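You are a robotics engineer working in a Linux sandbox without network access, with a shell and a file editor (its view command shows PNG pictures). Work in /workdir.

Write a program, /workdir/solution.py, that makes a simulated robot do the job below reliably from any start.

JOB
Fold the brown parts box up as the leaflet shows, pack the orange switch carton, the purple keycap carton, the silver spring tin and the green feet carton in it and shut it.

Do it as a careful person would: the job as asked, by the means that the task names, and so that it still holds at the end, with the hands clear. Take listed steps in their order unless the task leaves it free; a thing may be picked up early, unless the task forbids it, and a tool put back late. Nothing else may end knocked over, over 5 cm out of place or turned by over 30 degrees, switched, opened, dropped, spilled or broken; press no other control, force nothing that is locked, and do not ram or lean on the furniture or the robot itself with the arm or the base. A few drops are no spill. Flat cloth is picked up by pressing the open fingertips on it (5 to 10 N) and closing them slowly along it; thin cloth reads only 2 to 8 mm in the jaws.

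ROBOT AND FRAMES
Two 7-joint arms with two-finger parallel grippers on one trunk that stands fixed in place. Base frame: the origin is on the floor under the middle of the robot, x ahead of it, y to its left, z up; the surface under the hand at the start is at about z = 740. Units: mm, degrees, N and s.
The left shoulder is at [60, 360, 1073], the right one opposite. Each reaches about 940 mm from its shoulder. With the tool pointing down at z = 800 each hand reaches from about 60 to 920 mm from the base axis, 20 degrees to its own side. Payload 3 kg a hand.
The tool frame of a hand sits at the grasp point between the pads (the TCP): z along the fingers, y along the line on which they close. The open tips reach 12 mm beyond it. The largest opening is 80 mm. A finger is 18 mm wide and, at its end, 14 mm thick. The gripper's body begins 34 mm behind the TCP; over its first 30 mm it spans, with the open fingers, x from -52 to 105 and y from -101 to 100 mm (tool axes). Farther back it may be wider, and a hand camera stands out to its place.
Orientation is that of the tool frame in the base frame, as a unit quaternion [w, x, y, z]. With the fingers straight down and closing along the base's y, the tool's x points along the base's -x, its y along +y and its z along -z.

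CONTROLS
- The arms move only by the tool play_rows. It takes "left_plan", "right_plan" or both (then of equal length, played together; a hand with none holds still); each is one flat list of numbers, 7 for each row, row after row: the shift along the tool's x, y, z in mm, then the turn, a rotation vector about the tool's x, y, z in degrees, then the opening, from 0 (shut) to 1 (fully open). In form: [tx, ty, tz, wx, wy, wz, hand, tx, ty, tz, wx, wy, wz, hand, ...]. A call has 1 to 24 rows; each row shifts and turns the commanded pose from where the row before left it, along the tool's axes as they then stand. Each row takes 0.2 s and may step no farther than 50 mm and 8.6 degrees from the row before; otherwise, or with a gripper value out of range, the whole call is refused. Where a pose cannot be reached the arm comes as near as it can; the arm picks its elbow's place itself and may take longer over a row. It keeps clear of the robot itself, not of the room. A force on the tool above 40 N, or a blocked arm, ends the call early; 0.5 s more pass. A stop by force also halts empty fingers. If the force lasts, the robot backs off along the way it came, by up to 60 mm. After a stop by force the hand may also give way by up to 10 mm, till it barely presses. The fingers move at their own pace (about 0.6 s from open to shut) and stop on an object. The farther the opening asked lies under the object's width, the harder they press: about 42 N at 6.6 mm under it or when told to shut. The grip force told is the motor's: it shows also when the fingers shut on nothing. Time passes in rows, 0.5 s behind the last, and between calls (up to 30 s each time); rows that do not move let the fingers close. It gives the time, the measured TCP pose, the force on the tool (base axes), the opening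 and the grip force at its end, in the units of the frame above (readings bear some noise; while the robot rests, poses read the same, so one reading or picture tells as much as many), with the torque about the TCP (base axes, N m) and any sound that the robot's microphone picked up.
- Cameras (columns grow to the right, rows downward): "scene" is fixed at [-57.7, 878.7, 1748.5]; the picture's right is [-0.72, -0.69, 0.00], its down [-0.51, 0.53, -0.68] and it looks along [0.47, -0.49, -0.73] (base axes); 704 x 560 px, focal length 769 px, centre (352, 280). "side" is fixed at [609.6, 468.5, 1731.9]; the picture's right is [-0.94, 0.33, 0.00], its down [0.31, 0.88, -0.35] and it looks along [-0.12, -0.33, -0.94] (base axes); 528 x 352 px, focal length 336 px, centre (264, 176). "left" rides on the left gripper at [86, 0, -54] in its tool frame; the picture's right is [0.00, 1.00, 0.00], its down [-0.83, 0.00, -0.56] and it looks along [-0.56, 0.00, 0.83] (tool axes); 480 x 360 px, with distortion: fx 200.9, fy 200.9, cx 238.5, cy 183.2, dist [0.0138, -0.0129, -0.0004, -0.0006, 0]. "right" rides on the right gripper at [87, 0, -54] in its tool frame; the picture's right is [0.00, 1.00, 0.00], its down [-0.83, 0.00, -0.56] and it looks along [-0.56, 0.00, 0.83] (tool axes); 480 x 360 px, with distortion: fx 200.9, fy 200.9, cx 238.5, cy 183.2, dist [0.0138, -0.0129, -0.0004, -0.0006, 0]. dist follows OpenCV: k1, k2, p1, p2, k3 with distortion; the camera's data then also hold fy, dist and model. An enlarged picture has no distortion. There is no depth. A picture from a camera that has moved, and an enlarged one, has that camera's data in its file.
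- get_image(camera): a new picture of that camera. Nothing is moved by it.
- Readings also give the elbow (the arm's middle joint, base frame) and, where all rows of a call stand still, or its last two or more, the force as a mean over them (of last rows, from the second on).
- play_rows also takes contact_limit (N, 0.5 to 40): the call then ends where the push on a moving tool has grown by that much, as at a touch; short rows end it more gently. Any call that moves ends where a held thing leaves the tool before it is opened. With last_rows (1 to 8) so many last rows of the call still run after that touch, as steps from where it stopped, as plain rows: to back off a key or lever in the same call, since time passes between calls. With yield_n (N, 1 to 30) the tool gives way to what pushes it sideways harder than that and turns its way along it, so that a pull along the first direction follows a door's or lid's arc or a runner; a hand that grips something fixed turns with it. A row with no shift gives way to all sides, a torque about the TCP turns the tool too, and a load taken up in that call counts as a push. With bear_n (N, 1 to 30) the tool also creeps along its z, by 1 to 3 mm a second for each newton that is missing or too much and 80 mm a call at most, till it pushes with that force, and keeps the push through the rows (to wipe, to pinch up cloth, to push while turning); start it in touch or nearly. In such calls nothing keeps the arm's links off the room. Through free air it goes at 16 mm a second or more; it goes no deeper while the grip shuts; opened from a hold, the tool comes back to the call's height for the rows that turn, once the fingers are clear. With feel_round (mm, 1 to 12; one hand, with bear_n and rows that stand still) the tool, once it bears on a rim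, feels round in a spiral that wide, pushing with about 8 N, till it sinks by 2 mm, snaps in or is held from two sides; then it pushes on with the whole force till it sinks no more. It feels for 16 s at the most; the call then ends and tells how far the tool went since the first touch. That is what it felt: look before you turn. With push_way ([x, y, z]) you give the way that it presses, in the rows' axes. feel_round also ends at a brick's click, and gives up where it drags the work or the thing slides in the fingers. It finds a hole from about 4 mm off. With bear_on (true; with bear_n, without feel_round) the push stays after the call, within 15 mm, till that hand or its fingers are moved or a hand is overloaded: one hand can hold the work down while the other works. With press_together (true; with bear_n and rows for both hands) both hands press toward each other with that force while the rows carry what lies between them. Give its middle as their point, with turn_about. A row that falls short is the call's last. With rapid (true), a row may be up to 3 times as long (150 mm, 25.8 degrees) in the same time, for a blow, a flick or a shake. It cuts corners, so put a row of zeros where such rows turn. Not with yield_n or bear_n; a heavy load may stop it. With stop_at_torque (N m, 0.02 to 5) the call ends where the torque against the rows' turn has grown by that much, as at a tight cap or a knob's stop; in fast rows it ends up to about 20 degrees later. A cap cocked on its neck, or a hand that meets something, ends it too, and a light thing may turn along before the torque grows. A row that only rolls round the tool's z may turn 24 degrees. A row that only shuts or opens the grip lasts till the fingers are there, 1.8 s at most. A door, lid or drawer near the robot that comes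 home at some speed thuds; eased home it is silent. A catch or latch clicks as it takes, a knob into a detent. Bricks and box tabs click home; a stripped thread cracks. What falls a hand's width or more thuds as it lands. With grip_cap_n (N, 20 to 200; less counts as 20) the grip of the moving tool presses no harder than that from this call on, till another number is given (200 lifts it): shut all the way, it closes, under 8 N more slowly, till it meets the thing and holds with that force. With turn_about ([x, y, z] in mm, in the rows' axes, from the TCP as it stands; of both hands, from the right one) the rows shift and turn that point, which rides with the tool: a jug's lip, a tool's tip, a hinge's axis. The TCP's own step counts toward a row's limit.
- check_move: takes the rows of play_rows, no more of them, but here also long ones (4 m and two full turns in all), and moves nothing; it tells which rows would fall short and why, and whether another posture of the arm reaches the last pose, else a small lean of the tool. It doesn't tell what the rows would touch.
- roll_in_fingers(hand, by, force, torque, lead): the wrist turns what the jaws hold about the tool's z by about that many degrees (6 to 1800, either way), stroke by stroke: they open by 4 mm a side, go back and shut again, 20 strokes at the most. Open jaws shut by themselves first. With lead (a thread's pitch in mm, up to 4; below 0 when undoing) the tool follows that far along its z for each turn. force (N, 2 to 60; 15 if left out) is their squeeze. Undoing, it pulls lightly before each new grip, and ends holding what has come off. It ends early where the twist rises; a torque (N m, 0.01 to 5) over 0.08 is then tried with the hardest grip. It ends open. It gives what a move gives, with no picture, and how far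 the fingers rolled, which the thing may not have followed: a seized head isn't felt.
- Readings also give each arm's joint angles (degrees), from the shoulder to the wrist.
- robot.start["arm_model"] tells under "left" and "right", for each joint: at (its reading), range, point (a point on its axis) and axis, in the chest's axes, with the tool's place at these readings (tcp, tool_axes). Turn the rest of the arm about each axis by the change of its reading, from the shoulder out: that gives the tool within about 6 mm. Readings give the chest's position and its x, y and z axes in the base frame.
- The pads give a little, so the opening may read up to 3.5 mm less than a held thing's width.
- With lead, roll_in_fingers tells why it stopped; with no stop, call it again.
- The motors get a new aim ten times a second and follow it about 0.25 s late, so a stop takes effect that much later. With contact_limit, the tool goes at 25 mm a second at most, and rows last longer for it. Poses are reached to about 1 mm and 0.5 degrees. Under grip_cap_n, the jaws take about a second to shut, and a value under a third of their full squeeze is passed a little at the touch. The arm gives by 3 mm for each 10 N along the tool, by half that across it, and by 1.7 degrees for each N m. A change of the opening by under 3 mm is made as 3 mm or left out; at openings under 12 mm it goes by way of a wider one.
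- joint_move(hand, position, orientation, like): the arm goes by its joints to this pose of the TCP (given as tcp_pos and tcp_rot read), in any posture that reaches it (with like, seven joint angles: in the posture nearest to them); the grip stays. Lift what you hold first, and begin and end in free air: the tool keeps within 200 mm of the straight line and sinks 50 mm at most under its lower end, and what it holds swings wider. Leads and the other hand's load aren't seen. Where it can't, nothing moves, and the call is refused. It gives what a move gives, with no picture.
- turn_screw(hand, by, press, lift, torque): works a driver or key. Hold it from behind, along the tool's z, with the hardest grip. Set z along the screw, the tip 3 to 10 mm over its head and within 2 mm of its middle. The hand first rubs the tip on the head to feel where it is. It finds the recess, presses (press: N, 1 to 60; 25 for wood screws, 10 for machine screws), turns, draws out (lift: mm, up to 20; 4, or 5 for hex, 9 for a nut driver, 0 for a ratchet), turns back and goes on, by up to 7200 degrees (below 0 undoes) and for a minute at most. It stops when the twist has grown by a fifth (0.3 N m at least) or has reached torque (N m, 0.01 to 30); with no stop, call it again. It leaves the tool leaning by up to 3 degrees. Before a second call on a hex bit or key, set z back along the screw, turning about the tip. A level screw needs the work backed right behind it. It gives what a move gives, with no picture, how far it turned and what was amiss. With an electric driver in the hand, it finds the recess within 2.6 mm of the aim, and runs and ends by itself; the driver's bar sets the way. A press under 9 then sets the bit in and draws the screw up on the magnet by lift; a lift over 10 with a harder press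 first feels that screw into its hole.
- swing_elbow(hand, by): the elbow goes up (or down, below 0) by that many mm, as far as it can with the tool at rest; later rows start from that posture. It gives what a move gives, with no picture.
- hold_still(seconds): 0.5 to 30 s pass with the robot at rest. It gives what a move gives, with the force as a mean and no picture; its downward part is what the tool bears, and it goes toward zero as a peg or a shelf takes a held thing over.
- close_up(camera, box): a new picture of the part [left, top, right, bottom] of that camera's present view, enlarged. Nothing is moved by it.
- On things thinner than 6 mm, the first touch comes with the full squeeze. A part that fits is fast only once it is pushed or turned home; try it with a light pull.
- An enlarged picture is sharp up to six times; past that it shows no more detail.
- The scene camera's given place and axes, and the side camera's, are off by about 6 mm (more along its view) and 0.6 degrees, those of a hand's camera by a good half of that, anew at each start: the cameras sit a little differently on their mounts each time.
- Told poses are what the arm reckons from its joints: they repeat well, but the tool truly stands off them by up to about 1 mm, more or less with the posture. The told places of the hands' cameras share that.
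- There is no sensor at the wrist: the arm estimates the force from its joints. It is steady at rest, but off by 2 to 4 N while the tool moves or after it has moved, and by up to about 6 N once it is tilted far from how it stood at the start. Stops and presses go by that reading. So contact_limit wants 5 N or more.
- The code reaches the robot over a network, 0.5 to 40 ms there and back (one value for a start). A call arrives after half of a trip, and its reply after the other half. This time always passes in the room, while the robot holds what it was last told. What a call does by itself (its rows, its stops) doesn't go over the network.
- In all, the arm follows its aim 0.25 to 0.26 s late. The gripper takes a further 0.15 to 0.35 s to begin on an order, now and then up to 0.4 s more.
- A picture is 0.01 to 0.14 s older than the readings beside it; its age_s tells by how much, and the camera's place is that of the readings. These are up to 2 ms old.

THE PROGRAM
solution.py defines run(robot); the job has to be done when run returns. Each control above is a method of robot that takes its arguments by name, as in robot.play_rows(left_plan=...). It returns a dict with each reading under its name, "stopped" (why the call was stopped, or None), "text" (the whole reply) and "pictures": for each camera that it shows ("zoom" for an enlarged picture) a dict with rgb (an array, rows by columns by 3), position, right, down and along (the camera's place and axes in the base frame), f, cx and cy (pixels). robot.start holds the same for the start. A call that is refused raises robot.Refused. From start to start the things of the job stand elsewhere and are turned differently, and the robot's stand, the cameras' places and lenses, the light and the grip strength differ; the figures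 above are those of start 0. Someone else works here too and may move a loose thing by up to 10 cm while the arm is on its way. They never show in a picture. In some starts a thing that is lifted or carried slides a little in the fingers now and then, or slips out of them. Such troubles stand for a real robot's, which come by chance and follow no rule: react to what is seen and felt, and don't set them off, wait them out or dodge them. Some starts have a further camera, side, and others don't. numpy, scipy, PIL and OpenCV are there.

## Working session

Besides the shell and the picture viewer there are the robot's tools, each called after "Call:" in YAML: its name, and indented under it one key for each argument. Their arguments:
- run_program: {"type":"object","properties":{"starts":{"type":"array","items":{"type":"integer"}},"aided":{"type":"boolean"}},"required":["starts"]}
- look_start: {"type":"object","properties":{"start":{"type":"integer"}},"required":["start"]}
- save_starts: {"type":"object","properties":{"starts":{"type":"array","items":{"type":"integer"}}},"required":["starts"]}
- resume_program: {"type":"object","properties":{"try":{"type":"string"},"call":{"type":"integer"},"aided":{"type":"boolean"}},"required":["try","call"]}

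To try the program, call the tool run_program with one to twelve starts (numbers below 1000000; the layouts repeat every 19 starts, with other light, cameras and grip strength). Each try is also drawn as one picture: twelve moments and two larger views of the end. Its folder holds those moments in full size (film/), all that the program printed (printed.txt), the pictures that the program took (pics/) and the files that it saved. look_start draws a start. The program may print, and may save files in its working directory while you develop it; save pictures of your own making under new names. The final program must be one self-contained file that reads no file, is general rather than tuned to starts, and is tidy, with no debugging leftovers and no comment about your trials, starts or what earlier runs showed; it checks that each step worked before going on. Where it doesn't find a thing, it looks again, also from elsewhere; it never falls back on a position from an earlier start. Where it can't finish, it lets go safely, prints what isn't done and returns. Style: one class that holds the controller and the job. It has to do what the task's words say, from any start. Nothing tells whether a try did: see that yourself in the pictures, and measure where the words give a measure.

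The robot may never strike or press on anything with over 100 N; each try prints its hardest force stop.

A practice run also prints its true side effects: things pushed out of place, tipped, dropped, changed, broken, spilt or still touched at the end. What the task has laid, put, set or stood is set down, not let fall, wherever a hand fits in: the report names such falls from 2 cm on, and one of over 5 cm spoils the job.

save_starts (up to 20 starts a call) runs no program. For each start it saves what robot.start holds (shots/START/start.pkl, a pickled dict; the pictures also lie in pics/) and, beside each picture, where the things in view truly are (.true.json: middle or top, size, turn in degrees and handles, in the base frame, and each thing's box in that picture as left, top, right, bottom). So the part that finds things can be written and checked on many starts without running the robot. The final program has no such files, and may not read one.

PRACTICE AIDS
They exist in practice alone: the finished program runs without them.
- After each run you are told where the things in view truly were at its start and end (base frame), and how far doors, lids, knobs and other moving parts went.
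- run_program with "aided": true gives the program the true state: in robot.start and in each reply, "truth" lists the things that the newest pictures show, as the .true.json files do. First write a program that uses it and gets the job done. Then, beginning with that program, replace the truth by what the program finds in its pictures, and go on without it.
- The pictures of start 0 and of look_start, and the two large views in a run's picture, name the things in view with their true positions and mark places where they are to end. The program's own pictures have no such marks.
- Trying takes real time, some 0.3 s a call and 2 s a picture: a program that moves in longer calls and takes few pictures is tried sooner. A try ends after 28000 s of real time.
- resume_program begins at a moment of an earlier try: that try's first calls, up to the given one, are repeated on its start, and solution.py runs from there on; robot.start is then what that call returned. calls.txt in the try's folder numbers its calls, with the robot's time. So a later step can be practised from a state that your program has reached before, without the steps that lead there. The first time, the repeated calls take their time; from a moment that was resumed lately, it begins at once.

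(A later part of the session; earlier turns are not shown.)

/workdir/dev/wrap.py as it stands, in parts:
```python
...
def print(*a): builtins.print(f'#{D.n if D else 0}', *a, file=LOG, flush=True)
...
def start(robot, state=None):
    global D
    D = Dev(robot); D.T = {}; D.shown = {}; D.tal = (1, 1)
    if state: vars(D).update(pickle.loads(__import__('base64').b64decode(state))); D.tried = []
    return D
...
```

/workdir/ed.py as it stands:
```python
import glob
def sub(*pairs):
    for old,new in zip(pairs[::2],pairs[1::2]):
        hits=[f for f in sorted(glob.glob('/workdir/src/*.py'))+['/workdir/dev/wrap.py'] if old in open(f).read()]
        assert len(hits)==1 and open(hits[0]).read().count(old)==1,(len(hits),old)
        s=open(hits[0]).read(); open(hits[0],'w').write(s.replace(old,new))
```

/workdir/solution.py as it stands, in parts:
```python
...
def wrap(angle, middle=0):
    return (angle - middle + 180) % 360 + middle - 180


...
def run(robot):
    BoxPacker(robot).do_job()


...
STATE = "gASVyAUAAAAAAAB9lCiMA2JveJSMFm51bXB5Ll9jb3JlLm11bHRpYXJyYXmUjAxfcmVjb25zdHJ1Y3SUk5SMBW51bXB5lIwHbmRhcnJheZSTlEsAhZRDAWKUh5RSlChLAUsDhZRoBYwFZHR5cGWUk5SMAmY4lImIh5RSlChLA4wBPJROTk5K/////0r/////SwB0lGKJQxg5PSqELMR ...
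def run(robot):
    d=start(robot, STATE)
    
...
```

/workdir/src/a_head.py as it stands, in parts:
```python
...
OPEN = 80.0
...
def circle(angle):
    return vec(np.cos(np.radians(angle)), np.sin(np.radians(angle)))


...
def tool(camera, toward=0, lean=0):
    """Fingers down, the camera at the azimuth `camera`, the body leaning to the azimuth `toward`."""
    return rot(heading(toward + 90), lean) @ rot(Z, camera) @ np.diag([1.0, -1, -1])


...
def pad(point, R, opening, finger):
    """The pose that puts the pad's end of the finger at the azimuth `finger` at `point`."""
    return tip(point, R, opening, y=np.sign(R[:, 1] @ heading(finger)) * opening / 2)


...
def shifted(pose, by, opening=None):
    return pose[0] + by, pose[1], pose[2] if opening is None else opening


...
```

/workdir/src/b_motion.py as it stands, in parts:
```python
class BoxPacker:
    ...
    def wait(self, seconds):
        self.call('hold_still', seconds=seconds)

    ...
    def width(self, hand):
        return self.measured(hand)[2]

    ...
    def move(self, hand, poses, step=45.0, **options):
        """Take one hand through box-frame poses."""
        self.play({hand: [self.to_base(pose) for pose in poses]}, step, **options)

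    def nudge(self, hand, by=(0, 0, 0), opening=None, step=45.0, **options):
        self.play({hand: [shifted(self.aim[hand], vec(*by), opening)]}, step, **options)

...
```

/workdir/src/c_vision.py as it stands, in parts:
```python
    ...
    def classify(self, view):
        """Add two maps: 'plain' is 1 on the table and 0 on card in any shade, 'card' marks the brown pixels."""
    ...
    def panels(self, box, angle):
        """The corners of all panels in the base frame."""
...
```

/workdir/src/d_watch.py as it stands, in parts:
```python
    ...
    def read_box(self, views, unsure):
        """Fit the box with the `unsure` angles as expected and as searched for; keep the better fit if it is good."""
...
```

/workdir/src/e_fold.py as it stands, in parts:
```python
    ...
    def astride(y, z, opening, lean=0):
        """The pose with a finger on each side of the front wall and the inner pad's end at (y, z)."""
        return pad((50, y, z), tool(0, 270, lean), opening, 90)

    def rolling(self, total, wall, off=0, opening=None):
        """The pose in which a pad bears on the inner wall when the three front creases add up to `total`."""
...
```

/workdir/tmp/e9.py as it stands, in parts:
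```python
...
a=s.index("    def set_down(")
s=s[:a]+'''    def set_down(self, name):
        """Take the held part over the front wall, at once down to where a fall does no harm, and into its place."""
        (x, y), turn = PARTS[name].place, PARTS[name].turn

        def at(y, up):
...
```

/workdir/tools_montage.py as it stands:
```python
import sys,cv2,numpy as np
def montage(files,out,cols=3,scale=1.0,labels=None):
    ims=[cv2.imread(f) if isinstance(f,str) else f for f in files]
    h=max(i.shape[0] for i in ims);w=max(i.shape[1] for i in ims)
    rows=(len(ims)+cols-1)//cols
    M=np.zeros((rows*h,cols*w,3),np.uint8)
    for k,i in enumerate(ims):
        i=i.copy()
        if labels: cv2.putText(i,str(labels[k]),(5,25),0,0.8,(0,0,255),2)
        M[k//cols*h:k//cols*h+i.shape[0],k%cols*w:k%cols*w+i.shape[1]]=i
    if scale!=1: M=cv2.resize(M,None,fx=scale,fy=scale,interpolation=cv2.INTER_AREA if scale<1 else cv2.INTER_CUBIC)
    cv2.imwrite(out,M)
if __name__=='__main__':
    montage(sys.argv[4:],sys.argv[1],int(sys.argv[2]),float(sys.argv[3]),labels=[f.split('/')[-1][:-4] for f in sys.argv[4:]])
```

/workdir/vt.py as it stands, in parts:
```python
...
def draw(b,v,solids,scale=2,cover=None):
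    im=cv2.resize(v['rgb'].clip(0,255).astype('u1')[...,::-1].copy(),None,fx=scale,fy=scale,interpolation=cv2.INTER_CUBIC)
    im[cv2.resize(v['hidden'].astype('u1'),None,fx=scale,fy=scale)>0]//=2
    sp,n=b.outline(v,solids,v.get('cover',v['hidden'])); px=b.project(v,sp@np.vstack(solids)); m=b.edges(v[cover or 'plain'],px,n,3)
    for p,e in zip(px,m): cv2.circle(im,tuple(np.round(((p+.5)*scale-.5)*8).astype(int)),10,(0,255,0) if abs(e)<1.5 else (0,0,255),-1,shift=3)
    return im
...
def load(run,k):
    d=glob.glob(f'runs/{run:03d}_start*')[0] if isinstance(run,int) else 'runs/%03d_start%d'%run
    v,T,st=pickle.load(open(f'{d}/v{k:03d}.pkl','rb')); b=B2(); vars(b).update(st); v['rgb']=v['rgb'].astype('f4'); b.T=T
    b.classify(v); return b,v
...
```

```bash
cd /workdir; cat st.py; cat > r.sh <<'E'
#!/bin/bash
# r.sh run call|vN "body" -> dev build resuming with saved state (body is indented here)
cat src/*.py dev/wrap.py > solution.py; printf 'STATE = "%s"\ndef run(robot):\n    d=start(robot, STATE)\n%s\n' "$(python3 st.py $1 $2)" "$(echo "$3" | sed 's/^/    /')" >> solution.py; python3 -m py_compile solution.py
E
./r.sh 097_start90 219 "verb(('front wall','wall top','inner wall'),('right','left'))
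for t in (205,215,225,235,245): d.move('right',[d.rolling(t,89)],5,may_lose=True)
for spot in ((-40, 9, 26), (-43, 6, 22), (-58, 4, 0)): d.move('right', [d.astride(*spot)] * 4, 3, may_lose=True)
for k in range(5): d.nudge('right',2*Z,step=1,may_lose=True); print(d.readings['right_grip_force'])"
```

```text
import sys,glob,pickle,base64,os
d=sorted(glob.glob(f'runs/{sys.argv[1]}*'))[0]; a=sys.argv[2]
if a[0]=='v':
    k=int(a[1:]); st=pickle.load(open(f'{d}/v{k+1:03d}.pkl','rb'))[2]; st['aim']=pickle.load(open(f'{d}/v{k:03d}.pkl','rb'))[2]['aim']
    st={k:st[k] for k in ('box','angle','mount','white','edge','leaflet','tray','tray_middle','packed','locked','aim')}
else:
    n=max(int(os.path.basename(f)[1:-4]) for f in glob.glob(f'{d}/s[0-9]*.pkl') if int(os.path.basename(f)[1:-4])<=int(a))
    st=pickle.load(open(f'{d}/s{n}.pkl','rb'))
    if n!=int(a):
        from tr import trace
        c=[c for c in trace(sys.argv[1]) if c['n']==int(a)][0]; st.update(aim=c['aim'],box=c['box'])
print(base64.b64encode(pickle.dumps(st)).decode())
```

Call:
resume_program:
  try: "097_start90"
  call: 219
  aided: true

```text
start 90: the program ran to its end; ended at 404 s after 39 calls; force stops 0; side effects: parts box front is still touched; parts box inner is still touched; parts box left side is still touched; picture: runs/098_start90/film.png
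truly, at the start (base frame, mm): brown parts box middle [526.0, 215.0, 741.0], turned -62.0 degrees; orange switch carton middle [463.0, -165.0, 754.0], turned 113.0 degrees; brown parts box inside top [528.0, 215.0, 743.0], turned -62.0 degrees; purple keycap carton middle [502.0, -50.0, 753.0], turned 106.0 degrees; silver spring tin middle [536.0, -144.0, 753.0], turned 110.0 degrees; green feet carton middle [429.0, -71.0, 753.0], turned 116.0 degrees; blue order tray middle [483.0, -110.0, 746.0], turned 110.0 degrees; brown parts box back wall middle [603.0, 255.0, 741.0], turned to -0.0 degrees (shut 90.0, open 0.0); brown parts box left side middle [469.0, 321.0, 741.0], turned to 0.0 degrees (shut 90.0, open 0.0); brown parts box left back ear middle [545.0, 362.0, 741.0], turned to 0.0 degrees (shut 90.0, open 0.0); brown parts box front wall middle [450.0, 174.0, 741.0], turned to -0.0 degrees (shut 90.0, open 0.0); brown parts box lid middle [674.0, 293.0, 741.0], turned to -0.0 degrees (shut 90.0, open 0.0); brown parts box wall top middle [426.0, 161.0, 741.0], turned to -0.0 degrees (shut 90.0, open 0.0); brown parts box left front ear middle [392.0, 280.0, 741.0], turned to -0.0 degrees (shut 90.0, open 0.0); brown parts box right side middle [583.0, 108.0, 741.0], turned to 0.0 degrees (shut 90.0, open 0.0); brown parts box right back ear middle [659.0, 148.0, 741.0], turned to 0.0 degrees (shut 90.0, open 0.0)
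truly, at the end (base frame, mm): brown parts box middle [493.0, 201.0, 743.0], turned -90.0 degrees; orange switch carton middle [463.0, -165.0, 754.0], turned 113.0 degrees; brown parts box inside top [495.0, 201.0, 744.0], turned -90.0 degrees; purple keycap carton middle [502.0, -50.0, 753.0], turned 106.0 degrees; silver spring tin middle [536.0, -144.0, 753.0], turned 110.0 degrees; green feet carton middle [429.0, -71.0, 753.0], turned 116.0 degrees; brown parts box right front ear middle [434.0, 134.0, 769.0], turned to 89.6 degrees (shut 90.0, open 0.0); brown parts box left side middle [494.0, 298.0, 766.0], turned to 88.6 degrees (shut 90.0, open 0.0); brown parts box front wall middle [431.0, 202.0, 768.0], turned to 89.9 degrees (shut 90.0, open 0.0); brown parts box inner wall middle [438.0, 202.0, 770.0], turned to 107.3 degrees (shut 90.0, open 0.0); brown parts box left back ear middle [554.0, 270.0, 767.0], turned to 85.8 degrees (shut 90.0, open 0.0); brown parts box wall top middle [435.0, 202.0, 793.0], turned to 72.9 degrees (shut 90.0, open 0.0); brown parts box right side middle [492.0, 104.0, 769.0], turned to 88.5 degrees (shut 90.0, open 0.0); brown parts box left front ear middle [435.0, 270.0, 767.0], turned to 89.6 degrees (shut 90.0, open 0.0); brown parts box right back ear middle [553.0, 131.0, 769.0], turned to 85.1 degrees (shut 90.0, open 0.0); brown parts box back wall middle [579.0, 200.0, 743.0], turned to 0.1 degrees (shut 90.0, open 0.0)
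truly, parts that move: brown parts box back wall turns from 90 (shut) to 0 (open) degrees: -0 at the start, -0.9 to 3 on the way, 0.1 at the end; brown parts box left side turns from 90 (shut) to 0 (open) degrees: 0 at the start, 0 to 140.2 on the way, 88.6 at the end; brown parts box left back ear turns from 90 (shut) to 0 (open) degrees: 0 at the start, -11.7 to 145.5 on the way, 85.8 at the end; brown parts box front wall turns from 90 (shut) to 0 (open) degrees: -0 at the start, -0 to 91.1 on the way, 89.9 at the end; brown parts box lid turns from 90 (shut) to 0 (open) degrees: -0 at the start, -0.1 to 0.1 on the way, -0 at the end; brown parts box wall top turns from 90 (shut) to 0 (open) degrees: -0 at the start, -0 to 96.1 on the way, 72.9 at the end; brown parts box left front ear turns from 90 (shut) to 0 (open) degrees: -0 at the start, -11.7 to 144.1 on the way, 89.6 at the end; brown parts box right side turns from 90 (shut) to 0 (open) degrees: 0 at the start, 0 to 137.8 on the way, 88.5 at the end
```

```bash
cd /workdir; cut -c1-150 runs/098_start90/log.txt
```

```text
#1 r [ 50.  -43.8  33. ] lag [-1.4 -0.   5.7] 44.2 fw=90.8 wt=79.5 iw=24.5 tab -7.51 39.59
#2 r [ 50.  -44.3  27.4] lag [-1.4  1.   4.7] 44.5 fw=90.7 wt=83.8 iw=34.2 tab -11.86 28.24
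#3 r [ 50.  -46.1  23.2] lag [-0.6  1.9  3.9] 38.8 fw=89.2 wt=92.6 iw=35.6 tab -17.12 21.25
#4 r [ 50.  -48.5  19.4] lag [-0.5  1.8  3.1] 33.3 fw=88.1 wt=95.0 iw=44.4 tab -23.81 14.80
#5 r [ 50.  -51.3  16.1] lag [-0.7  1.3  3.5] 28.2 fw=88.4 wt=95.6 iw=53.0 tab -29.89 9.81
#6 r [ 50. -53.   9.] lag [-0.6  1.7  2.8] 25.8 fw=88.7 wt=96.1 iw=61.5 tab -36.53 6.00
#7 r [ 50. -54.   6.] lag [0.1 2.1 4.9] 24.1 fw=88.8 wt=95.8 iw=63.7 tab -38.00 5.37
#8 r [ 50. -58.   4.] lag [-0.9  4.6  6.6] 22.1 fw=88.8 wt=90.8 iw=70.8 tab -39.63 5.33
#9 r [ 50. -58.   6.] lag [-0.8  3.4  5.1] 20.4 fw=88.7 wt=85.9 iw=78.2 tab -41.67 5.28
#9 18.3
#10 r [ 50. -58.   8.] lag [-0.8  3.1  3.1] 20.1 fw=88.7 wt=84.4 iw=80.4 tab -42.25 5.28
#10 17.6
#11 r [ 50. -58.  10.] lag [-0.5  1.8  1. ] 17.7 fw=88.8 wt=78.7 iw=89.3 tab -44.96 5.22
#11 15.8
#12 r [ 50. -58.  12.] lag [0.4 1.9 0.3] 16.7 fw=88.9 wt=76.1 iw=93.5 tab -46.35 5.19
#12 14.0
#13 r [ 50. -58.  14.] lag [ 0.7  0.  -0.4] 9.2 fw=89.9 wt=72.9 iw=107.3 tab -55.27 4.48
#13 22.4
```

```bash
cd /workdir
cat > tmp/e.py <<'E'
from ed import sub
sub('''        """Squeeze the double wall upright, ease the grip so that the pads can slide, and bear down on its top."""
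        self.clicks = 0
        for spot in ((-40, 9, 26), (-43, 6, 22), (-58, 4, 0)):
            self.move('right', [self.astride(*spot)] * 4, 3, may_lose=True)
        self.wait(1)
        if self.width('right') > 11:
            return False
        self.nudge('right', opening=max(0, min(self.width('right'), 9.4) - 1.3), may_lose=True)
        for _ in range(8):
''','''        """Squeeze the double wall upright, ease the grip so that the pads can slide, and bear down on its top.

        The hand rises while it squeezes, which keeps the tabs from digging into the floor.
        """
        self.clicks = 0
        self.move('right', [self.astride(-40, 11, 26)] * 4, 3, may_lose=True)
        for z in range(12, 28, 3):
            self.move('right', [self.astride(-58, z, 0)] * 5, 3, may_lose=True)
            if self.width('right') < 11:
                break
        else:
            return False
        self.wait(1)
        eased = max(0, min(self.width('right'), 9.4) - 1.3)
        self.nudge('right', opening=eased, may_lose=True)
        self.move('right', [shifted(self.astride(-58, 4, 0), 0, eased)], 1.5, may_lose=True)
        for _ in range(8):
''')
E
PYTHONPATH=$PYTHONPATH:. python3 tmp/e.py; ./r.sh 097_start90 219 "d.move('right',[d.rolling(t,89) for t in range(205,246,5)],5,may_lose=True)
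verb(('front wall','wall top','inner wall'),('right','left'))
print(d.press_tabs())
d.move('right', [d.astride(-44, 14, 28)], 4, may_lose=True)"
```

```text
(no output)
```

Call:
resume_program:
  try: "097_start90"
  call: 219
  aided: true

```text
start 90: the program ran to its end; ended at 407 s after 35 calls; force stops 0; side effects: parts box left side is still touched; picture: runs/099_start90/film.png
truly, at the start (base frame, mm): brown parts box middle [526.0, 215.0, 741.0], turned -62.0 degrees; orange switch carton middle [463.0, -165.0, 754.0], turned 113.0 degrees; brown parts box inside top [528.0, 215.0, 743.0], turned -62.0 degrees; purple keycap carton middle [502.0, -50.0, 753.0], turned 106.0 degrees; silver spring tin middle [536.0, -144.0, 753.0], turned 110.0 degrees; green feet carton middle [429.0, -71.0, 753.0], turned 116.0 degrees; blue order tray middle [483.0, -110.0, 746.0], turned 110.0 degrees; brown parts box back wall middle [603.0, 255.0, 741.0], turned to -0.0 degrees (shut 90.0, open 0.0); brown parts box left side middle [469.0, 321.0, 741.0], turned to 0.0 degrees (shut 90.0, open 0.0); brown parts box left back ear middle [545.0, 362.0, 741.0], turned to 0.0 degrees (shut 90.0, open 0.0); brown parts box front wall middle [450.0, 174.0, 741.0], turned to -0.0 degrees (shut 90.0, open 0.0); brown parts box lid middle [674.0, 293.0, 741.0], turned to -0.0 degrees (shut 90.0, open 0.0); brown parts box wall top middle [426.0, 161.0, 741.0], turned to -0.0 degrees (shut 90.0, open 0.0); brown parts box left front ear middle [392.0, 280.0, 741.0], turned to -0.0 degrees (shut 90.0, open 0.0); brown parts box right side middle [583.0, 108.0, 741.0], turned to 0.0 degrees (shut 90.0, open 0.0); brown parts box right back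 ear middle [659.0, 148.0, 741.0], turned to 0.0 degrees (shut 90.0, open 0.0)
truly, at the end (base frame, mm): brown parts box middle [493.0, 202.0, 742.0], turned -90.0 degrees; orange switch carton middle [463.0, -165.0, 754.0], turned 113.0 degrees; brown parts box inside top [495.0, 202.0, 744.0], turned -90.0 degrees; purple keycap carton middle [502.0, -50.0, 753.0], turned 106.0 degrees; silver spring tin middle [536.0, -144.0, 753.0], turned 110.0 degrees; green feet carton middle [429.0, -71.0, 753.0], turned 116.0 degrees; brown parts box right front ear middle [434.0, 135.0, 768.0], turned to 89.6 degrees (shut 90.0, open 0.0); brown parts box left side middle [494.0, 299.0, 766.0], turned to 88.8 degrees (shut 90.0, open 0.0); brown parts box front wall middle [431.0, 202.0, 767.0], turned to 89.4 degrees (shut 90.0, open 0.0); brown parts box inner wall middle [439.0, 202.0, 768.0], turned to 95.8 degrees (shut 90.0, open 0.0); brown parts box left back ear middle [554.0, 271.0, 767.0], turned to 85.8 degrees (shut 90.0, open 0.0); brown parts box wall top middle [435.0, 203.0, 792.0], turned to 83.3 degrees (shut 90.0, open 0.0); brown parts box right side middle [492.0, 105.0, 767.0], turned to 88.9 degrees (shut 90.0, open 0.0); brown parts box left front ear middle [436.0, 270.0, 767.0], turned to 89.7 degrees (shut 90.0, open 0.0); brown parts box right back ear middle [553.0, 132.0, 767.0], turned to 85.1 degrees (shut 90.0, open 0.0); brown parts box back wall middle [580.0, 201.0, 742.0], turned to 0.1 degrees (shut 90.0, open 0.0)
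truly, parts that move: brown parts box back wall turns from 90 (shut) to 0 (open) degrees: -0 at the start, -0 to 0.1 on the way, 0.1 at the end; brown parts box left side turns from 90 (shut) to 0 (open) degrees: 0 at the start, 0 to 89.7 on the way, 88.8 at the end; brown parts box left back ear turns from 90 (shut) to 0 (open) degrees: 0 at the start, 0 to 85.9 on the way, 85.8 at the end; brown parts box front wall turns from 90 (shut) to 0 (open) degrees: -0 at the start, -0 to 91.1 on the way, 89.4 at the end; brown parts box lid turns from 90 (shut) to 0 (open) degrees: -0 at the start, -0 to -0 on the way, -0 at the end; brown parts box wall top turns from 90 (shut) to 0 (open) degrees: -0 at the start, -0 to 95.7 on the way, 83.3 at the end; brown parts box left front ear turns from 90 (shut) to 0 (open) degrees: -0 at the start, -0 to 104.5 on the way, 89.7 at the end; brown parts box right side turns from 90 (shut) to 0 (open) degrees: 0 at the start, 0 to 89.9 on the way, 88.9 at the end
```

```bash
cd /workdir; cut -c1-150 runs/099_start90/log.txt
```

```text
#2 r [ 50. -53.  11.] lag [-0.3  2.6  3.1] 25.8 fw=88.7 wt=95.7 iw=60.0 tab -35.07 6.71
#3 r [ 50. -58.  12.] lag [-0.5  1.3  2.3] 17.3 fw=88.8 wt=79.5 iw=88.0 tab -44.53 5.22
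#4 r [ 50. -58.  15.] lag [ 0.3 -0.2  0.2] 9.9 fw=89.9 wt=69.6 iw=108.8 tab -53.88 4.87
#6 r [ 50. -58.  15.] lag [0.4 0.2 0.3] 9.5 fw=89.9 wt=71.5 iw=108.6 tab -55.24 4.64
#7 r [ 50. -58.   4.] lag [-0.3 -0.1  3.8] 9.5 fw=89.6 wt=80.0 iw=100.3 tab -55.17 3.71
#8 HEARD click, click
#8 r [ 50. -58.   2.] lag [-0.7  0.2  4.3] 9.5 fw=89.6 wt=80.2 iw=100.2 tab -55.25 3.69
#9 r [ 50. -58.   0.] lag [-0.8  0.2  6.2] 9.5 fw=89.6 wt=80.2 iw=100.1 tab -55.17 3.69
#10 r [ 50. -58.  -2.] lag [-1.   0.2  8. ] 9.5 fw=89.6 wt=80.6 iw=99.8 tab -55.24 3.64
#11 r [ 50. -58.  -4.] lag [-1.1  0.4 10. ] 9.5 fw=89.7 wt=81.2 iw=99.0 tab -55.06 3.56
#12 r [ 50. -58.  -6.] lag [-1.2  0.5 11.8] 9.9 fw=89.7 wt=82.5 iw=97.4 tab -54.78 3.41
#12 True
#13 r [ 50. -58.  14.] lag [-0.1 -0.1  0.3] 27.5 fw=89.4 wt=83.3 iw=95.8 tab -54.11 3.37
```

```bash
cd /workdir; ./r.sh 097_start90 253 "verb(('front wall','wall top','inner wall'),('right','left')); globals()['BOX']=1
wall=47; bent=153
totals = np.arange(max(bent, 40), 246, 5)
upright = np.clip(bent + 2 * (89 - wall), bent + 10, max(200, bent + 20))
walls = 89 - (89 - wall) * np.clip((upright - totals) / (upright - bent), 0, 1) ** 1.35
for t,w in zip(totals[:14],walls): d.move('right',[d.rolling(t,w)],5,may_lose=True)"
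```

```text
(no output)
```

Call:
resume_program:
  try: "097_start90"
  call: 253
  aided: true

```text
start 90: the program ran to its end; ended at 451 s after 42 calls; force stops 0; side effects: parts box front is still touched; parts box inner is still touched; parts box left side is still touched; picture: runs/100_start90/film.png
truly, at the start (base frame, mm): brown parts box middle [526.0, 215.0, 741.0], turned -62.0 degrees; orange switch carton middle [463.0, -165.0, 754.0], turned 113.0 degrees; brown parts box inside top [528.0, 215.0, 743.0], turned -62.0 degrees; purple keycap carton middle [502.0, -50.0, 753.0], turned 106.0 degrees; silver spring tin middle [536.0, -144.0, 753.0], turned 110.0 degrees; green feet carton middle [429.0, -71.0, 753.0], turned 116.0 degrees; blue order tray middle [483.0, -110.0, 746.0], turned 110.0 degrees; brown parts box back wall middle [603.0, 255.0, 741.0], turned to -0.0 degrees (shut 90.0, open 0.0); brown parts box left side middle [469.0, 321.0, 741.0], turned to 0.0 degrees (shut 90.0, open 0.0); brown parts box left back ear middle [545.0, 362.0, 741.0], turned to 0.0 degrees (shut 90.0, open 0.0); brown parts box front wall middle [450.0, 174.0, 741.0], turned to -0.0 degrees (shut 90.0, open 0.0); brown parts box lid middle [674.0, 293.0, 741.0], turned to -0.0 degrees (shut 90.0, open 0.0); brown parts box wall top middle [426.0, 161.0, 741.0], turned to -0.0 degrees (shut 90.0, open 0.0); brown parts box left front ear middle [392.0, 280.0, 741.0], turned to -0.0 degrees (shut 90.0, open 0.0); brown parts box right side middle [583.0, 108.0, 741.0], turned to 0.0 degrees (shut 90.0, open 0.0); brown parts box right back ear middle [659.0, 148.0, 741.0], turned to 0.0 degrees (shut 90.0, open 0.0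)
truly, at the end (base frame, mm): brown parts box middle [495.0, 201.0, 741.0], turned -90.0 degrees; orange switch carton middle [463.0, -165.0, 754.0], turned 113.0 degrees; brown parts box inside top [496.0, 201.0, 743.0], turned -90.0 degrees; purple keycap carton middle [502.0, -50.0, 753.0], turned 106.0 degrees; silver spring tin middle [536.0, -144.0, 753.0], turned 110.0 degrees; green feet carton middle [429.0, -71.0, 753.0], turned 116.0 degrees; brown parts box left side middle [495.0, 298.0, 766.0], turned to 88.1 degrees (shut 90.0, open 0.0); brown parts box right front ear middle [447.0, 133.0, 765.0], turned to 111.5 degrees (shut 90.0, open 0.0); brown parts box inner wall middle [457.0, 201.0, 787.0], turned to 70.1 degrees (shut 90.0, open 0.0); brown parts box wall top middle [432.0, 202.0, 793.0], turned to 44.8 degrees (shut 90.0, open 0.0); brown parts box left back ear middle [555.0, 271.0, 767.0], turned to 85.8 degrees (shut 90.0, open 0.0); brown parts box front wall middle [431.0, 202.0, 766.0], turned to 86.1 degrees (shut 90.0, open 0.0); brown parts box right side middle [494.0, 106.0, 766.0], turned to 92.2 degrees (shut 90.0, open 0.0); brown parts box left front ear middle [437.0, 270.0, 767.0], turned to 89.3 degrees (shut 90.0, open 0.0); brown parts box right back ear middle [555.0, 133.0, 765.0], turned to 85.1 degrees (shut 90.0, open 0.0); brown parts box back wall middle [581.0, 201.0, 741.0], turned to 0.0 degrees (shut 90.0, open 0.0)
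truly, parts that move: brown parts box back wall turns from 90 (shut) to 0 (open) degrees: -0 at the start, -0 to 0.1 on the way, 0 at the end; brown parts box left side turns from 90 (shut) to 0 (open) degrees: 0 at the start, 0 to 89.3 on the way, 88.1 at the end; brown parts box left back ear turns from 90 (shut) to 0 (open) degrees: 0 at the start, 0 to 85.9 on the way, 85.8 at the end; brown parts box front wall turns from 90 (shut) to 0 (open) degrees: -0 at the start, -0 to 91.1 on the way, 86.1 at the end; brown parts box lid turns from 90 (shut) to 0 (open) degrees: -0 at the start, -0 to -0 on the way, -0 at the end; brown parts box wall top turns from 90 (shut) to 0 (open) degrees: -0 at the start, -0 to 93 on the way, 44.8 at the end; brown parts box left front ear turns from 90 (shut) to 0 (open) degrees: -0 at the start, -0 to 104.5 on the way, 89.3 at the end; brown parts box right side turns from 90 (shut) to 0 (open) degrees: 0 at the start, 0 to 92.2 on the way, 92.2 at the end
```

```bash
cd /workdir; cut -c1-150 runs/100_start90/log.txt
```

```text
#1 r [ 50.  -88.8  49.9] lag [-0.4  0.2  0.3] 47.9 fw=50.3 wt=51.7 iw=51.9 tab -48.22 67.23 [493 201 741 -91   0]
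#2 r [ 50.  -82.9  50.2] lag [0.1 0.1 0.4] 47.9 fw=52.9 wt=51.9 iw=51.9 tab -45.17 66.40 [493 201 741 -91   0]
#3 r [ 50.  -77.1  50.3] lag [-0.1  0.   0.3] 47.9 fw=55.1 wt=53.5 iw=52.2 tab -41.96 64.17 [493 201 741 -91   0]
#4 r [ 50.  -71.1  49.8] lag [-0.2 -0.2  0.1] 47.9 fw=58.0 wt=54.3 iw=52.7 tab -38.43 62.01 [493 201 741 -91   0]
#5 r [ 50.  -65.5  48.6] lag [0.1 0.1 0.2] 47.9 fw=63.1 wt=54.1 iw=52.7 tab -33.19 59.89 [493 201 741 -91   0]
#6 r [ 50.  -60.2  46.8] lag [-0.3 -0.6  0.6] 47.9 fw=66.6 wt=54.0 iw=52.8 tab -29.69 58.06 [493 201 741 -91   0]
#7 r [ 50.  -55.5  44.5] lag [-0.3 -0.   0.5] 47.9 fw=72.0 wt=54.0 iw=53.1 tab -24.50 54.57 [493 201 741 -91   0]
#8 r [ 50.  -51.4  41.7] lag [0.3 0.2 0.8] 47.9 fw=75.8 wt=54.5 iw=53.3 tab -21.06 51.37 [493 201 741 -91   0]
#9 r [ 50.  -45.5  40.1] lag [ 0.1 -1.2  1. ] 44.2 fw=79.4 wt=54.2 iw=55.1 tab -18.20 47.50 [495 201 741 -90   0]
#10 r [ 50.  -44.1  36.9] lag [-0.1 -0.5  2.4] 43.9 fw=82.3 wt=54.3 iw=56.0 tab -16.10 44.42 [495 201 741 -90   0]
#11 r [ 50.  -43.8  34.1] lag [-0.4 -0.1  3.2] 43.5 fw=83.2 wt=56.0 iw=57.3 tab -15.95 41.11 [495 201 741 -90   0]
#12 r [ 50.  -43.9  31.3] lag [-0.6  0.1  6.1] 43.2 fw=83.7 wt=54.5 iw=59.2 tab -15.83 40.52 [495 201 741 -90   0]
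#13 r [ 50.  -44.2  28.5] lag [-1.   0.7  8.5] 43.5 fw=84.7 wt=50.2 iw=64.0 tab -15.63 39.69 [495 201 741 -90   0]
#14 r [ 50.  -44.8  26.1] lag [-1.   1.9 10.8] 42.2 fw=86.1 wt=44.8 iw=70.1 tab -15.37 38.44 [495 201 741 -90   0]
```

```bash
cd /workdir; cat > tmp/e.py <<'E'
from ed import sub
sub('''        wall = self.angle['front wall']
        bent = min(wall + self.angle['wall top'] + self.angle['inner wall'], 225)
        if bent < 55:
            wall = bent = 28
            entry = [self.astride(y, 32, 48, 25) for y in (-180, -160)]
        else:
            entry = [self.rolling(bent, wall, off, 68) for off in (25, 12, 3)]
        totals''','''        entry, wall, bent = self.way_to_roll()
        totals''',
'''    def lock_front_wall(self):
''','''    def way_to_roll(self):
        """The poses that lead to where rolling begins, and the front wall's angle and the creases' total there.

        An inner wall that already hangs over would drag the ears along, so then the outer finger first stands it up.
        """
        wall, hook = self.angle['front wall'], self.angle['wall top'] + self.angle['inner wall']
        if wall + hook < 55:
            return [self.astride(y, 32, 48, 25) for y in (-180, -160)], 28, 28
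        if hook < 88:
            return [self.rolling(wall + hook, wall, off, 68) for off in (25, 12, 3)], wall, wall + hook
        out, up = 49.3 * circle(wall)
        spots = [(-69.5 - out, up - 10, OPEN)] + [(-64.5, 38, opening) for opening in range(80, 47, -4)]
        return [pad((50, y, z), tool(0, 270, 25), opening, 270) for y, z, opening in spots], 89, 190

    def lock_front_wall(self):
''')
E
PYTHONPATH=$PYTHONPATH:. python3 tmp/e.py; ./r.sh 097_start90 245 "d.untouched=True; d.achieve('lock the front wall', lambda: d.locked, d.lock_front_wall)"
```

```text
(no output)
```

Call:
resume_program:
  try: "097_start90"
  call: 245
  aided: true

```text
start 90: the program ran to its end; ended at 471 s after 32 calls; force stops 0; side effects: none; picture: runs/101_start90/film.png
truly, at the start (base frame, mm): brown parts box middle [526.0, 215.0, 741.0], turned -62.0 degrees; orange switch carton middle [463.0, -165.0, 754.0], turned 113.0 degrees; brown parts box inside top [528.0, 215.0, 743.0], turned -62.0 degrees; purple keycap carton middle [502.0, -50.0, 753.0], turned 106.0 degrees; silver spring tin middle [536.0, -144.0, 753.0], turned 110.0 degrees; green feet carton middle [429.0, -71.0, 753.0], turned 116.0 degrees; blue order tray middle [483.0, -110.0, 746.0], turned 110.0 degrees; brown parts box back wall middle [603.0, 255.0, 741.0], turned to -0.0 degrees (shut 90.0, open 0.0); brown parts box left side middle [469.0, 321.0, 741.0], turned to 0.0 degrees (shut 90.0, open 0.0); brown parts box left back ear middle [545.0, 362.0, 741.0], turned to 0.0 degrees (shut 90.0, open 0.0); brown parts box front wall middle [450.0, 174.0, 741.0], turned to -0.0 degrees (shut 90.0, open 0.0); brown parts box lid middle [674.0, 293.0, 741.0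], turned to -0.0 degrees (shut 90.0, open 0.0); brown parts box wall top middle [426.0, 161.0, 741.0], turned to -0.0 degrees (shut 90.0, open 0.0); brown parts box left front ear middle [392.0, 280.0, 741.0], turned to -0.0 degrees (shut 90.0, open 0.0); brown parts box right side middle [583.0, 108.0, 741.0], turned to 0.0 degrees (shut 90.0, open 0.0); brown parts box right back ear middle [659.0, 148.0, 741.0], turned to 0.0 degrees (shut 90.0, open 0.0)
truly, at the end (base frame, mm): brown parts box middle [493.0, 201.0, 741.0], turned -91.0 degrees; orange switch carton middle [463.0, -165.0, 754.0], turned 113.0 degrees; brown parts box inside top [495.0, 201.0, 743.0], turned -91.0 degrees; purple keycap carton middle [502.0, -50.0, 753.0], turned 106.0 degrees; silver spring tin middle [536.0, -144.0, 753.0], turned 110.0 degrees; green feet carton middle [429.0, -71.0, 753.0], turned 116.0 degrees; brown parts box left side middle [494.0, 298.0, 766.0], turned to 88.9 degrees (shut 90.0, open 0.0); brown parts box right side middle [492.0, 104.0, 766.0], turned to 88.9 degrees (shut 90.0, open 0.0); brown parts box left back ear middle [554.0, 270.0, 766.0], turned to 85.8 degrees (shut 90.0, open 0.0); brown parts box right back ear middle [553.0, 131.0, 766.0], turned to 84.9 degrees (shut 90.0, open 0.0); brown parts box left front ear middle [435.0, 270.0, 767.0], turned to 89.6 degrees (shut 90.0, open 0.0); brown parts box right front ear middle [434.0, 134.0, 767.0], turned to 89.6 degrees (shut 90.0, open 0.0); blue order tray middle [483.0, -110.0, 746.0], turned 110.0 degrees; brown parts box right lid wing middle [661.0, 89.0, 742.0], turned to 0.2 degrees (shut 90.0, open 0.0); brown parts box left lid wing middle [665.0, 309.0, 742.0], turned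 to 0.5 degrees (shut 90.0, open 0.0); brown parts box wall top middle [434.0, 202.0, 791.0], turned to 84.5 degrees (shut 90.0, open 0.0)
truly, parts that move: brown parts box back wall turns from 90 (shut) to 0 (open) degrees: -0 at the start, -0 to 0.1 on the way, 0 at the end; brown parts box left side turns from 90 (shut) to 0 (open) degrees: 0 at the start, 0 to 89.3 on the way, 88.9 at the end; brown parts box left back ear turns from 90 (shut) to 0 (open) degrees: 0 at the start, 0 to 85.9 on the way, 85.8 at the end; brown parts box front wall turns from 90 (shut) to 0 (open) degrees: -0 at the start, -0 to 91.1 on the way, 89.4 at the end; brown parts box lid turns from 90 (shut) to 0 (open) degrees: -0 at the start, -0 to -0 on the way, 0 at the end; brown parts box wall top turns from 90 (shut) to 0 (open) degrees: -0 at the start, -0 to 93 on the way, 84.5 at the end; brown parts box left front ear turns from 90 (shut) to 0 (open) degrees: -0 at the start, -0 to 104.5 on the way, 89.6 at the end; brown parts box right side turns from 90 (shut) to 0 (open) degrees: 0 at the start, 0 to 89.5 on the way, 88.9 at the end
```

```bash
cd /workdir; cut -c1-150 runs/101_start90/log.txt; python3 tr.py 101_start90 7 24 | cut -c1-120
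```

```text
#16 HEARD click, click
#32 v4 ltfw [493,201,-91]  fw=50/90 wt=84 iw=52/99 ls=89 lfe=90 lbe=86 rs=89 rfe=90 rbe=85
#7 hover r6 [50 -67 89] lag[1 0.9 0] w79.9 F[0 0 0]
#8 lock_front_wall r18 [50 -43 48] lag[0.4 -0.2 0.1] w48.6 F[-1 -0 -0]
#9 lock_front_wall r13 [50 -51 16] lag[-0 0.2 0.6] w27.5 F[-0 2 1]
#10 press_tabs r5 [50 -53 11] lag[0.3 0.5 0.1] w27.5 F[-1 2 2]
#11 press_tabs r6 [50 -58 12] lag[0.6 -0.1 -0.3] w9.2 F[-2 1 -2]
#12 wait hold_still
#13 press_tabs r1 [50 -58 12] lag[0.3 -0.3 -0.2] w9.2 F[1 1 -1]
#14 press_tabs r6 [50 -58 4] lag[-0.7 -0 3.8] w9.5 F[-0 -1 6]
#15 press_tabs r2 [50 -58 2] lag[-1 -0.2 4.5] w9.5 F[1 -1 8]
#16 press_tabs r2 [50 -58 0] lag[-1 -0.1 6.2] w9.5 F[3 -2 13] heard:click, click
#17 press_tabs r2 [50 -58 -2] lag[-1.1 -0.1 8.2] w9.5 F[6 -4 18]
#18 press_tabs r2 [50 -58 -4] lag[-1.2 -0.1 10.1] w9.5 F[5 -3 21]
#19 press_tabs r2 [50 -58 -6] lag[-1.3 -0 12] w9.5 F[7 -4 24]
#20 press_tabs r2 [50 -58 -8] lag[-1.3 0.2 13.7] w9.9 F[9 -5 28]
#21 lock_front_wall r6 [50 -58 14] lag[-0.1 -0 0.2] w27.9 F[-1 1 -2]
#22 unpinch l1 [-97 10 26] lag[-0.1 0.5 0] w2.7 F[-2 1 1]
#23 unpinch l1 [-97 10 26] lag[-0.1 0.4 0] w39.8 F[-2 1 1]
#24 unpinch l1 [-99 30 61] lag[-0.2 -0.1 0.2] w39.8 F[-3 1 0]
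```

```bash
cd /workdir; cat src/c_vision.py | sed -n 1,175p
```

```text
    # ---------------------------------------------------------------- seeing

    def photograph(self, hand):
        """A picture without distortion, with the parts that the robot hides marked."""
        picture = self.call('get_image', camera=hand)['pictures'][hand]
        K = np.array([[picture['f'], 0, picture['cx']], [0, picture.get('fy', picture['f']), picture['cy']], [0, 0, 1]])
        rgb = np.asarray(picture['rgb'], np.float32)
        maps = cv2.initUndistortRectifyMap(K, np.asarray(picture.get('dist', np.zeros(5)), float), None, K,
                                           rgb.shape[1::-1], cv2.CV_32FC1)
        view = {'hand': hand, 'K': K, 'eye': vec(*picture['position']),
                'axes': np.array([picture[key] for key in ('right', 'down', 'along')], float),
                'rgb': cv2.remap(rgb, *maps, cv2.INTER_LINEAR, borderMode=cv2.BORDER_REPLICATE)}
        robot = []
        for which in HANDS:
            point, R, opening = self.measured(which)
            parts = gripper(opening)
            if which != hand:
                parts += [block((-55, 110), (-20, 20), (-90, -42)), block((-70, 70), (-70, 90), (-360, -108))]
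            robot += [part @ R.T + point for part in parts]
        view['hidden'] = cv2.dilate(self.silhouette(view, robot), np.ones((9, 9), np.uint8)) > 0
        if hand not in self.white:
            self.white[hand] = self.table_colour(view)
        return self.classify(view)

    def classify(self, view):
        """Add two maps: 'plain' is 1 on the table and 0 on card in any shade, 'card' marks the brown pixels."""
        red, green, blue = np.moveaxis(view['rgb'] / self.white[view['hand']], -1, 0)
        view['plain'] = ((blue - 0.62 * red) / 0.38).astype(np.float32)
        red, green, blue = (cv2.GaussianBlur(c, (0, 0), 0.8) for c in (red, green, blue))
        warmth = (red - blue) / (red + green + blue + 0.05)
        view['card'] = (warmth > 0.065) & (warmth < 0.33) & (green < red) & (green > blue) & (red > 0.12)
        return view

    def table_colour(self, view):
        spots = block(np.arange(400, 760, 6), np.arange(-350, 560, 6), [TABLE])
        rgb = self.sample(view, view['rgb'], spots)[self.visible(view, spots)]
        warmth = (rgb[:, 0] - rgb[:, 2]) / (rgb.sum(1) + 1)
        grey = (warmth > -0.08) & (warmth < 0.1) & (rgb.min(1) > 60)
        if grey.sum() < 100:
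            raise Setback('the table is not in view')
        return np.median(rgb[grey & (warmth <= np.percentile(warmth[grey], 70))], 0)

    def to_camera(self, view, points, mount=None):
        mount = self.mount[view['hand']] if mount is None else mount
        return ((points - view['eye']) @ view['axes'].T - mount[:3]) @ rot(mount[3:])

    def project(self, view, points, mount=None):
        local = self.to_camera(view, points, mount)
        return (local / np.maximum(local[..., 2:], 1e-3)) @ view['K'][:2].T

    @staticmethod
    def lookup(image, pixels, outside=0):
        """An image's values at pixel coordinates of any shape."""
        flat = np.clip(pixels, -9999, 9999).astype(np.float32).reshape(-1, 2)
        rows = np.resize(flat, (len(flat) // 1000 + 1, 1000, 2))
        values = cv2.remap(image.astype(np.float32), rows, None, cv2.INTER_LINEAR, borderValue=outside)
        return values.reshape(-1, *image.shape[2:])[:len(flat)].reshape(pixels.shape[:-1] + image.shape[2:])

    def sample(self, view, image, points):
        return self.lookup(image, self.project(view, points))

    def visible(self, view, points):
        return self.sample(view, ~view['hidden'], points) > 0.99

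    def rim(self, view, solid):
        """The corners of a convex solid's outline in a view, as weights of the solid's own corners."""
        depth = self.to_camera(view, solid)[:, 2] - 15
        own = np.eye(len(solid))
        weights = [*own[depth > 0], *((depth[i] * own[j] - depth[j] * own[i]) / (depth[i] - depth[j])
                                      for i in np.flatnonzero(depth > 0) for j in np.flatnonzero(depth <= 0))]
        if len(weights) < 3:
            return own[:0]
        weights = np.array(weights)
        pixels = self.project(view, weights @ solid).astype(np.float32)
        return weights[cv2.convexHull(pixels, returnPoints=False).ravel()]

    def silhouette(self, view, solids):
        mask = np.zeros(view['rgb'].shape[:2], np.uint8)
        for solid in solids:
            corners = self.rim(view, solid) @ solid
            if len(corners) > 2:
                cv2.fillPoly(mask, [np.round(8 * self.project(view, corners)).astype(np.int32)], 1, shift=3)
        return mask

    def outline(self, view, solids, cover):
        """Spots along the visible outline of solids, as weights of all their corners, and its normals."""
        starts = np.cumsum([0, *map(len, solids)])
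        spots, normals = [np.zeros((0, starts[-1]))], [np.zeros((0, 2))]
        for solid, start in zip(solids, starts):
            rim = self.rim(view, solid)
            pixels = self.project(view, rim @ solid)
            for i in range(len(rim)):
                count = round(np.linalg.norm((rim[i] - rim[i - 1]) @ solid) / 4)
                du, dv = pixels[i] - pixels[i - 1]
                if count and np.hypot(du, dv) > 1:
                    t = (np.arange(count)[:, None] + 0.5) / count
                    spots.append(np.zeros((count, starts[-1])))
                    spots[-1][:, start:start + len(solid)] = rim[i - 1] + (rim[i] - rim[i - 1]) * t
                    normals.append(np.tile(vec(dv, -du) / np.hypot(du, dv), (count, 1)))
        spots, normals = np.vstack(spots), np.vstack(normals)
        across = self.project(view, spots @ np.vstack(solids))[:, None] + normals[:, None] * vec(-3, 2, 4)[:, None]
        free = (self.lookup(self.silhouette(view, solids), across[:, 1:]) < 0.3).all(1)
        free &= (self.lookup(cover, across, outside=1) < 0.01).all(1)
        return spots[free], normals[free]

    def edges(self, image, pixels, normals, reach):
        """How far along each normal the image steps up from about 0 toward 1; NaN where it does not."""
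        offsets = np.arange(-reach - 2.5, reach + 2.6, 0.5)
        line = self.lookup(image, pixels[:, None] + normals[:, None] * offsets[:, None], outside=np.nan)
        inside, outside, slope = line[:, :-10], line[:, 10:], line[:, 7:-3] - line[:, 3:-7]
        offsets = offsets[5:-5]
        good = (outside - inside > 0.3) & (inside < 0.45 * outside)
        merit = np.where(good, np.nan_to_num(slope) * (1 - 0.3 * (offsets / reach) ** 2), 0)
        near = np.abs(offsets - offsets[merit.argmax(1), None]) < 1.1
        weight = np.where(near, np.maximum(np.nan_to_num(slope), 0) ** 3, 0)
        return np.where(merit.max(1) > 0.12, weight @ offsets / (weight.sum(1) + 1e-9), np.nan)

    def fit(self, views, shape, start, spread, image='plain', reaches=(9, 5, 3, 3), mounts=False):
        """Adjust the values of shape(values), a list of convex solids, till its outline lies on the edges.

        With `mounts` the last twelve values are the errors of the two cameras' mounts.
        Gives the values and, for each view, how many outline spots were found and how many looked for.
        """
        def mount(values, view):
            return values[-12:].reshape(2, 6)[list(HANDS).index(view['hand'])] if mounts else None

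        start, spread = np.array(start, float), np.array(spread, float)
        values = start.copy()
        for reach in reaches:
            solids = shape(values)
            trials = [(trial, np.vstack(shape(trial))) for trial in values + 0.05 * np.eye(len(values))]
            slopes, misses, tally = [np.zeros((0, len(values)))], [[]], []
            for view in views:
                spots, normals = self.outline(view, solids, view.get('cover', view['hidden']))
                pixels = self.project(view, spots @ np.vstack(solids))
                miss = self.edges(view[image], pixels, normals, reach)
                found = np.isfinite(miss)
                moves = [((self.project(view, spots[found] @ corners, mount(trial, view)) - pixels[found])
                          * normals[found]).sum(1) / 0.05 for trial, corners in trials]
                slopes.append(np.array(moves).T)
                misses.append(miss[found])
                tally.append(((np.abs(miss[found]) < 1.5).sum(), len(miss)))
            slope, miss, change = np.vstack(slopes), np.concatenate(misses), np.zeros(len(values))
            for scale in (reach / 2, reach / 4, reach / 6):
                weight = 0.4 / (1 + ((miss - slope @ change) / scale) ** 2)
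                change = np.linalg.solve(slope.T * weight @ slope + np.diag(spread ** -2),
                                         slope.T @ (weight * miss) + (start - values) / spread ** 2)
            values += change
            if mounts:
                self.mount = dict(zip(HANDS, values[-12:].reshape(2, 6).copy()))
        return values, np.array(tally)

    def panels(self, box, angle):
        """The corners of all panels in the base frame."""
        placed = {'floor': (rot(Z, box[2]), vec(*box[:2], TABLE))}
        for name, (parent, crease, azimuth, _) in list(PANELS.items())[1:]:
            R, origin = placed[parent]
            fold = rot(heading(azimuth - 90), angle.get(name, 0))
            placed[name] = R @ fold, origin + R @ (crease - fold @ crease)
        return [PANELS[name][3] @ R.T + origin for name, (R, origin) in placed.items()]

    def fit_box(self, views, spread=(6, 6, 3), reaches=(9, 5, 3, 3)):
        """The box's place and the angles of its raised panels, with the tally of the fit."""
        raised = [name for name in CREASES if self.angle[name] > 0 and name not in self.locked]

        def shape(values):
            return self.panels(values, {**self.angle, **dict(zip(raised, values[3:]))})

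        values, tally = self.fit(views, shape, [*self.box, *(self.angle[name] for name in raised)],
                                 [*spread, *[4] * len(raised)], reaches=reaches)
        return values[:3], dict(zip(raised, np.maximum(values[3:], 0))), tally.sum(0)

    def mismatch(self, views, angle):
        """How many pixels tell against the box having these angles."""
```

```bash
cd /workdir; cat > tmp/s.py <<'E'
exec(open('vt.py').read())
ims=[]
for s in (90,64):
    b,v=load((97,s),31); _,w=load((97,s),32); b.classify(w); print(b.read_box([v,w],['front wall']), {n:round(a) for n,a in b.angle.items() if abs(a)>3})
    ims+=[draw(b,x,b.panels(b.box,b.angle))[200:600] for x in (v,w)]
montage(ims,'tmp/a.png',2,.8,[1,2,3,4])
E
PYTHONPATH=$PYTHONPATH:. python3 tmp/s.py
```

```text
False {'front wall': 30, 'left side': 81, 'left front ear': 85, 'left back ear': 85, 'right side': 81, 'right front ear': 86, 'right back ear': 85}
False {'front wall': 30, 'left side': 80, 'left front ear': 85, 'left back ear': 85, 'right side': 82, 'right front ear': 86, 'right back ear': 86}
```

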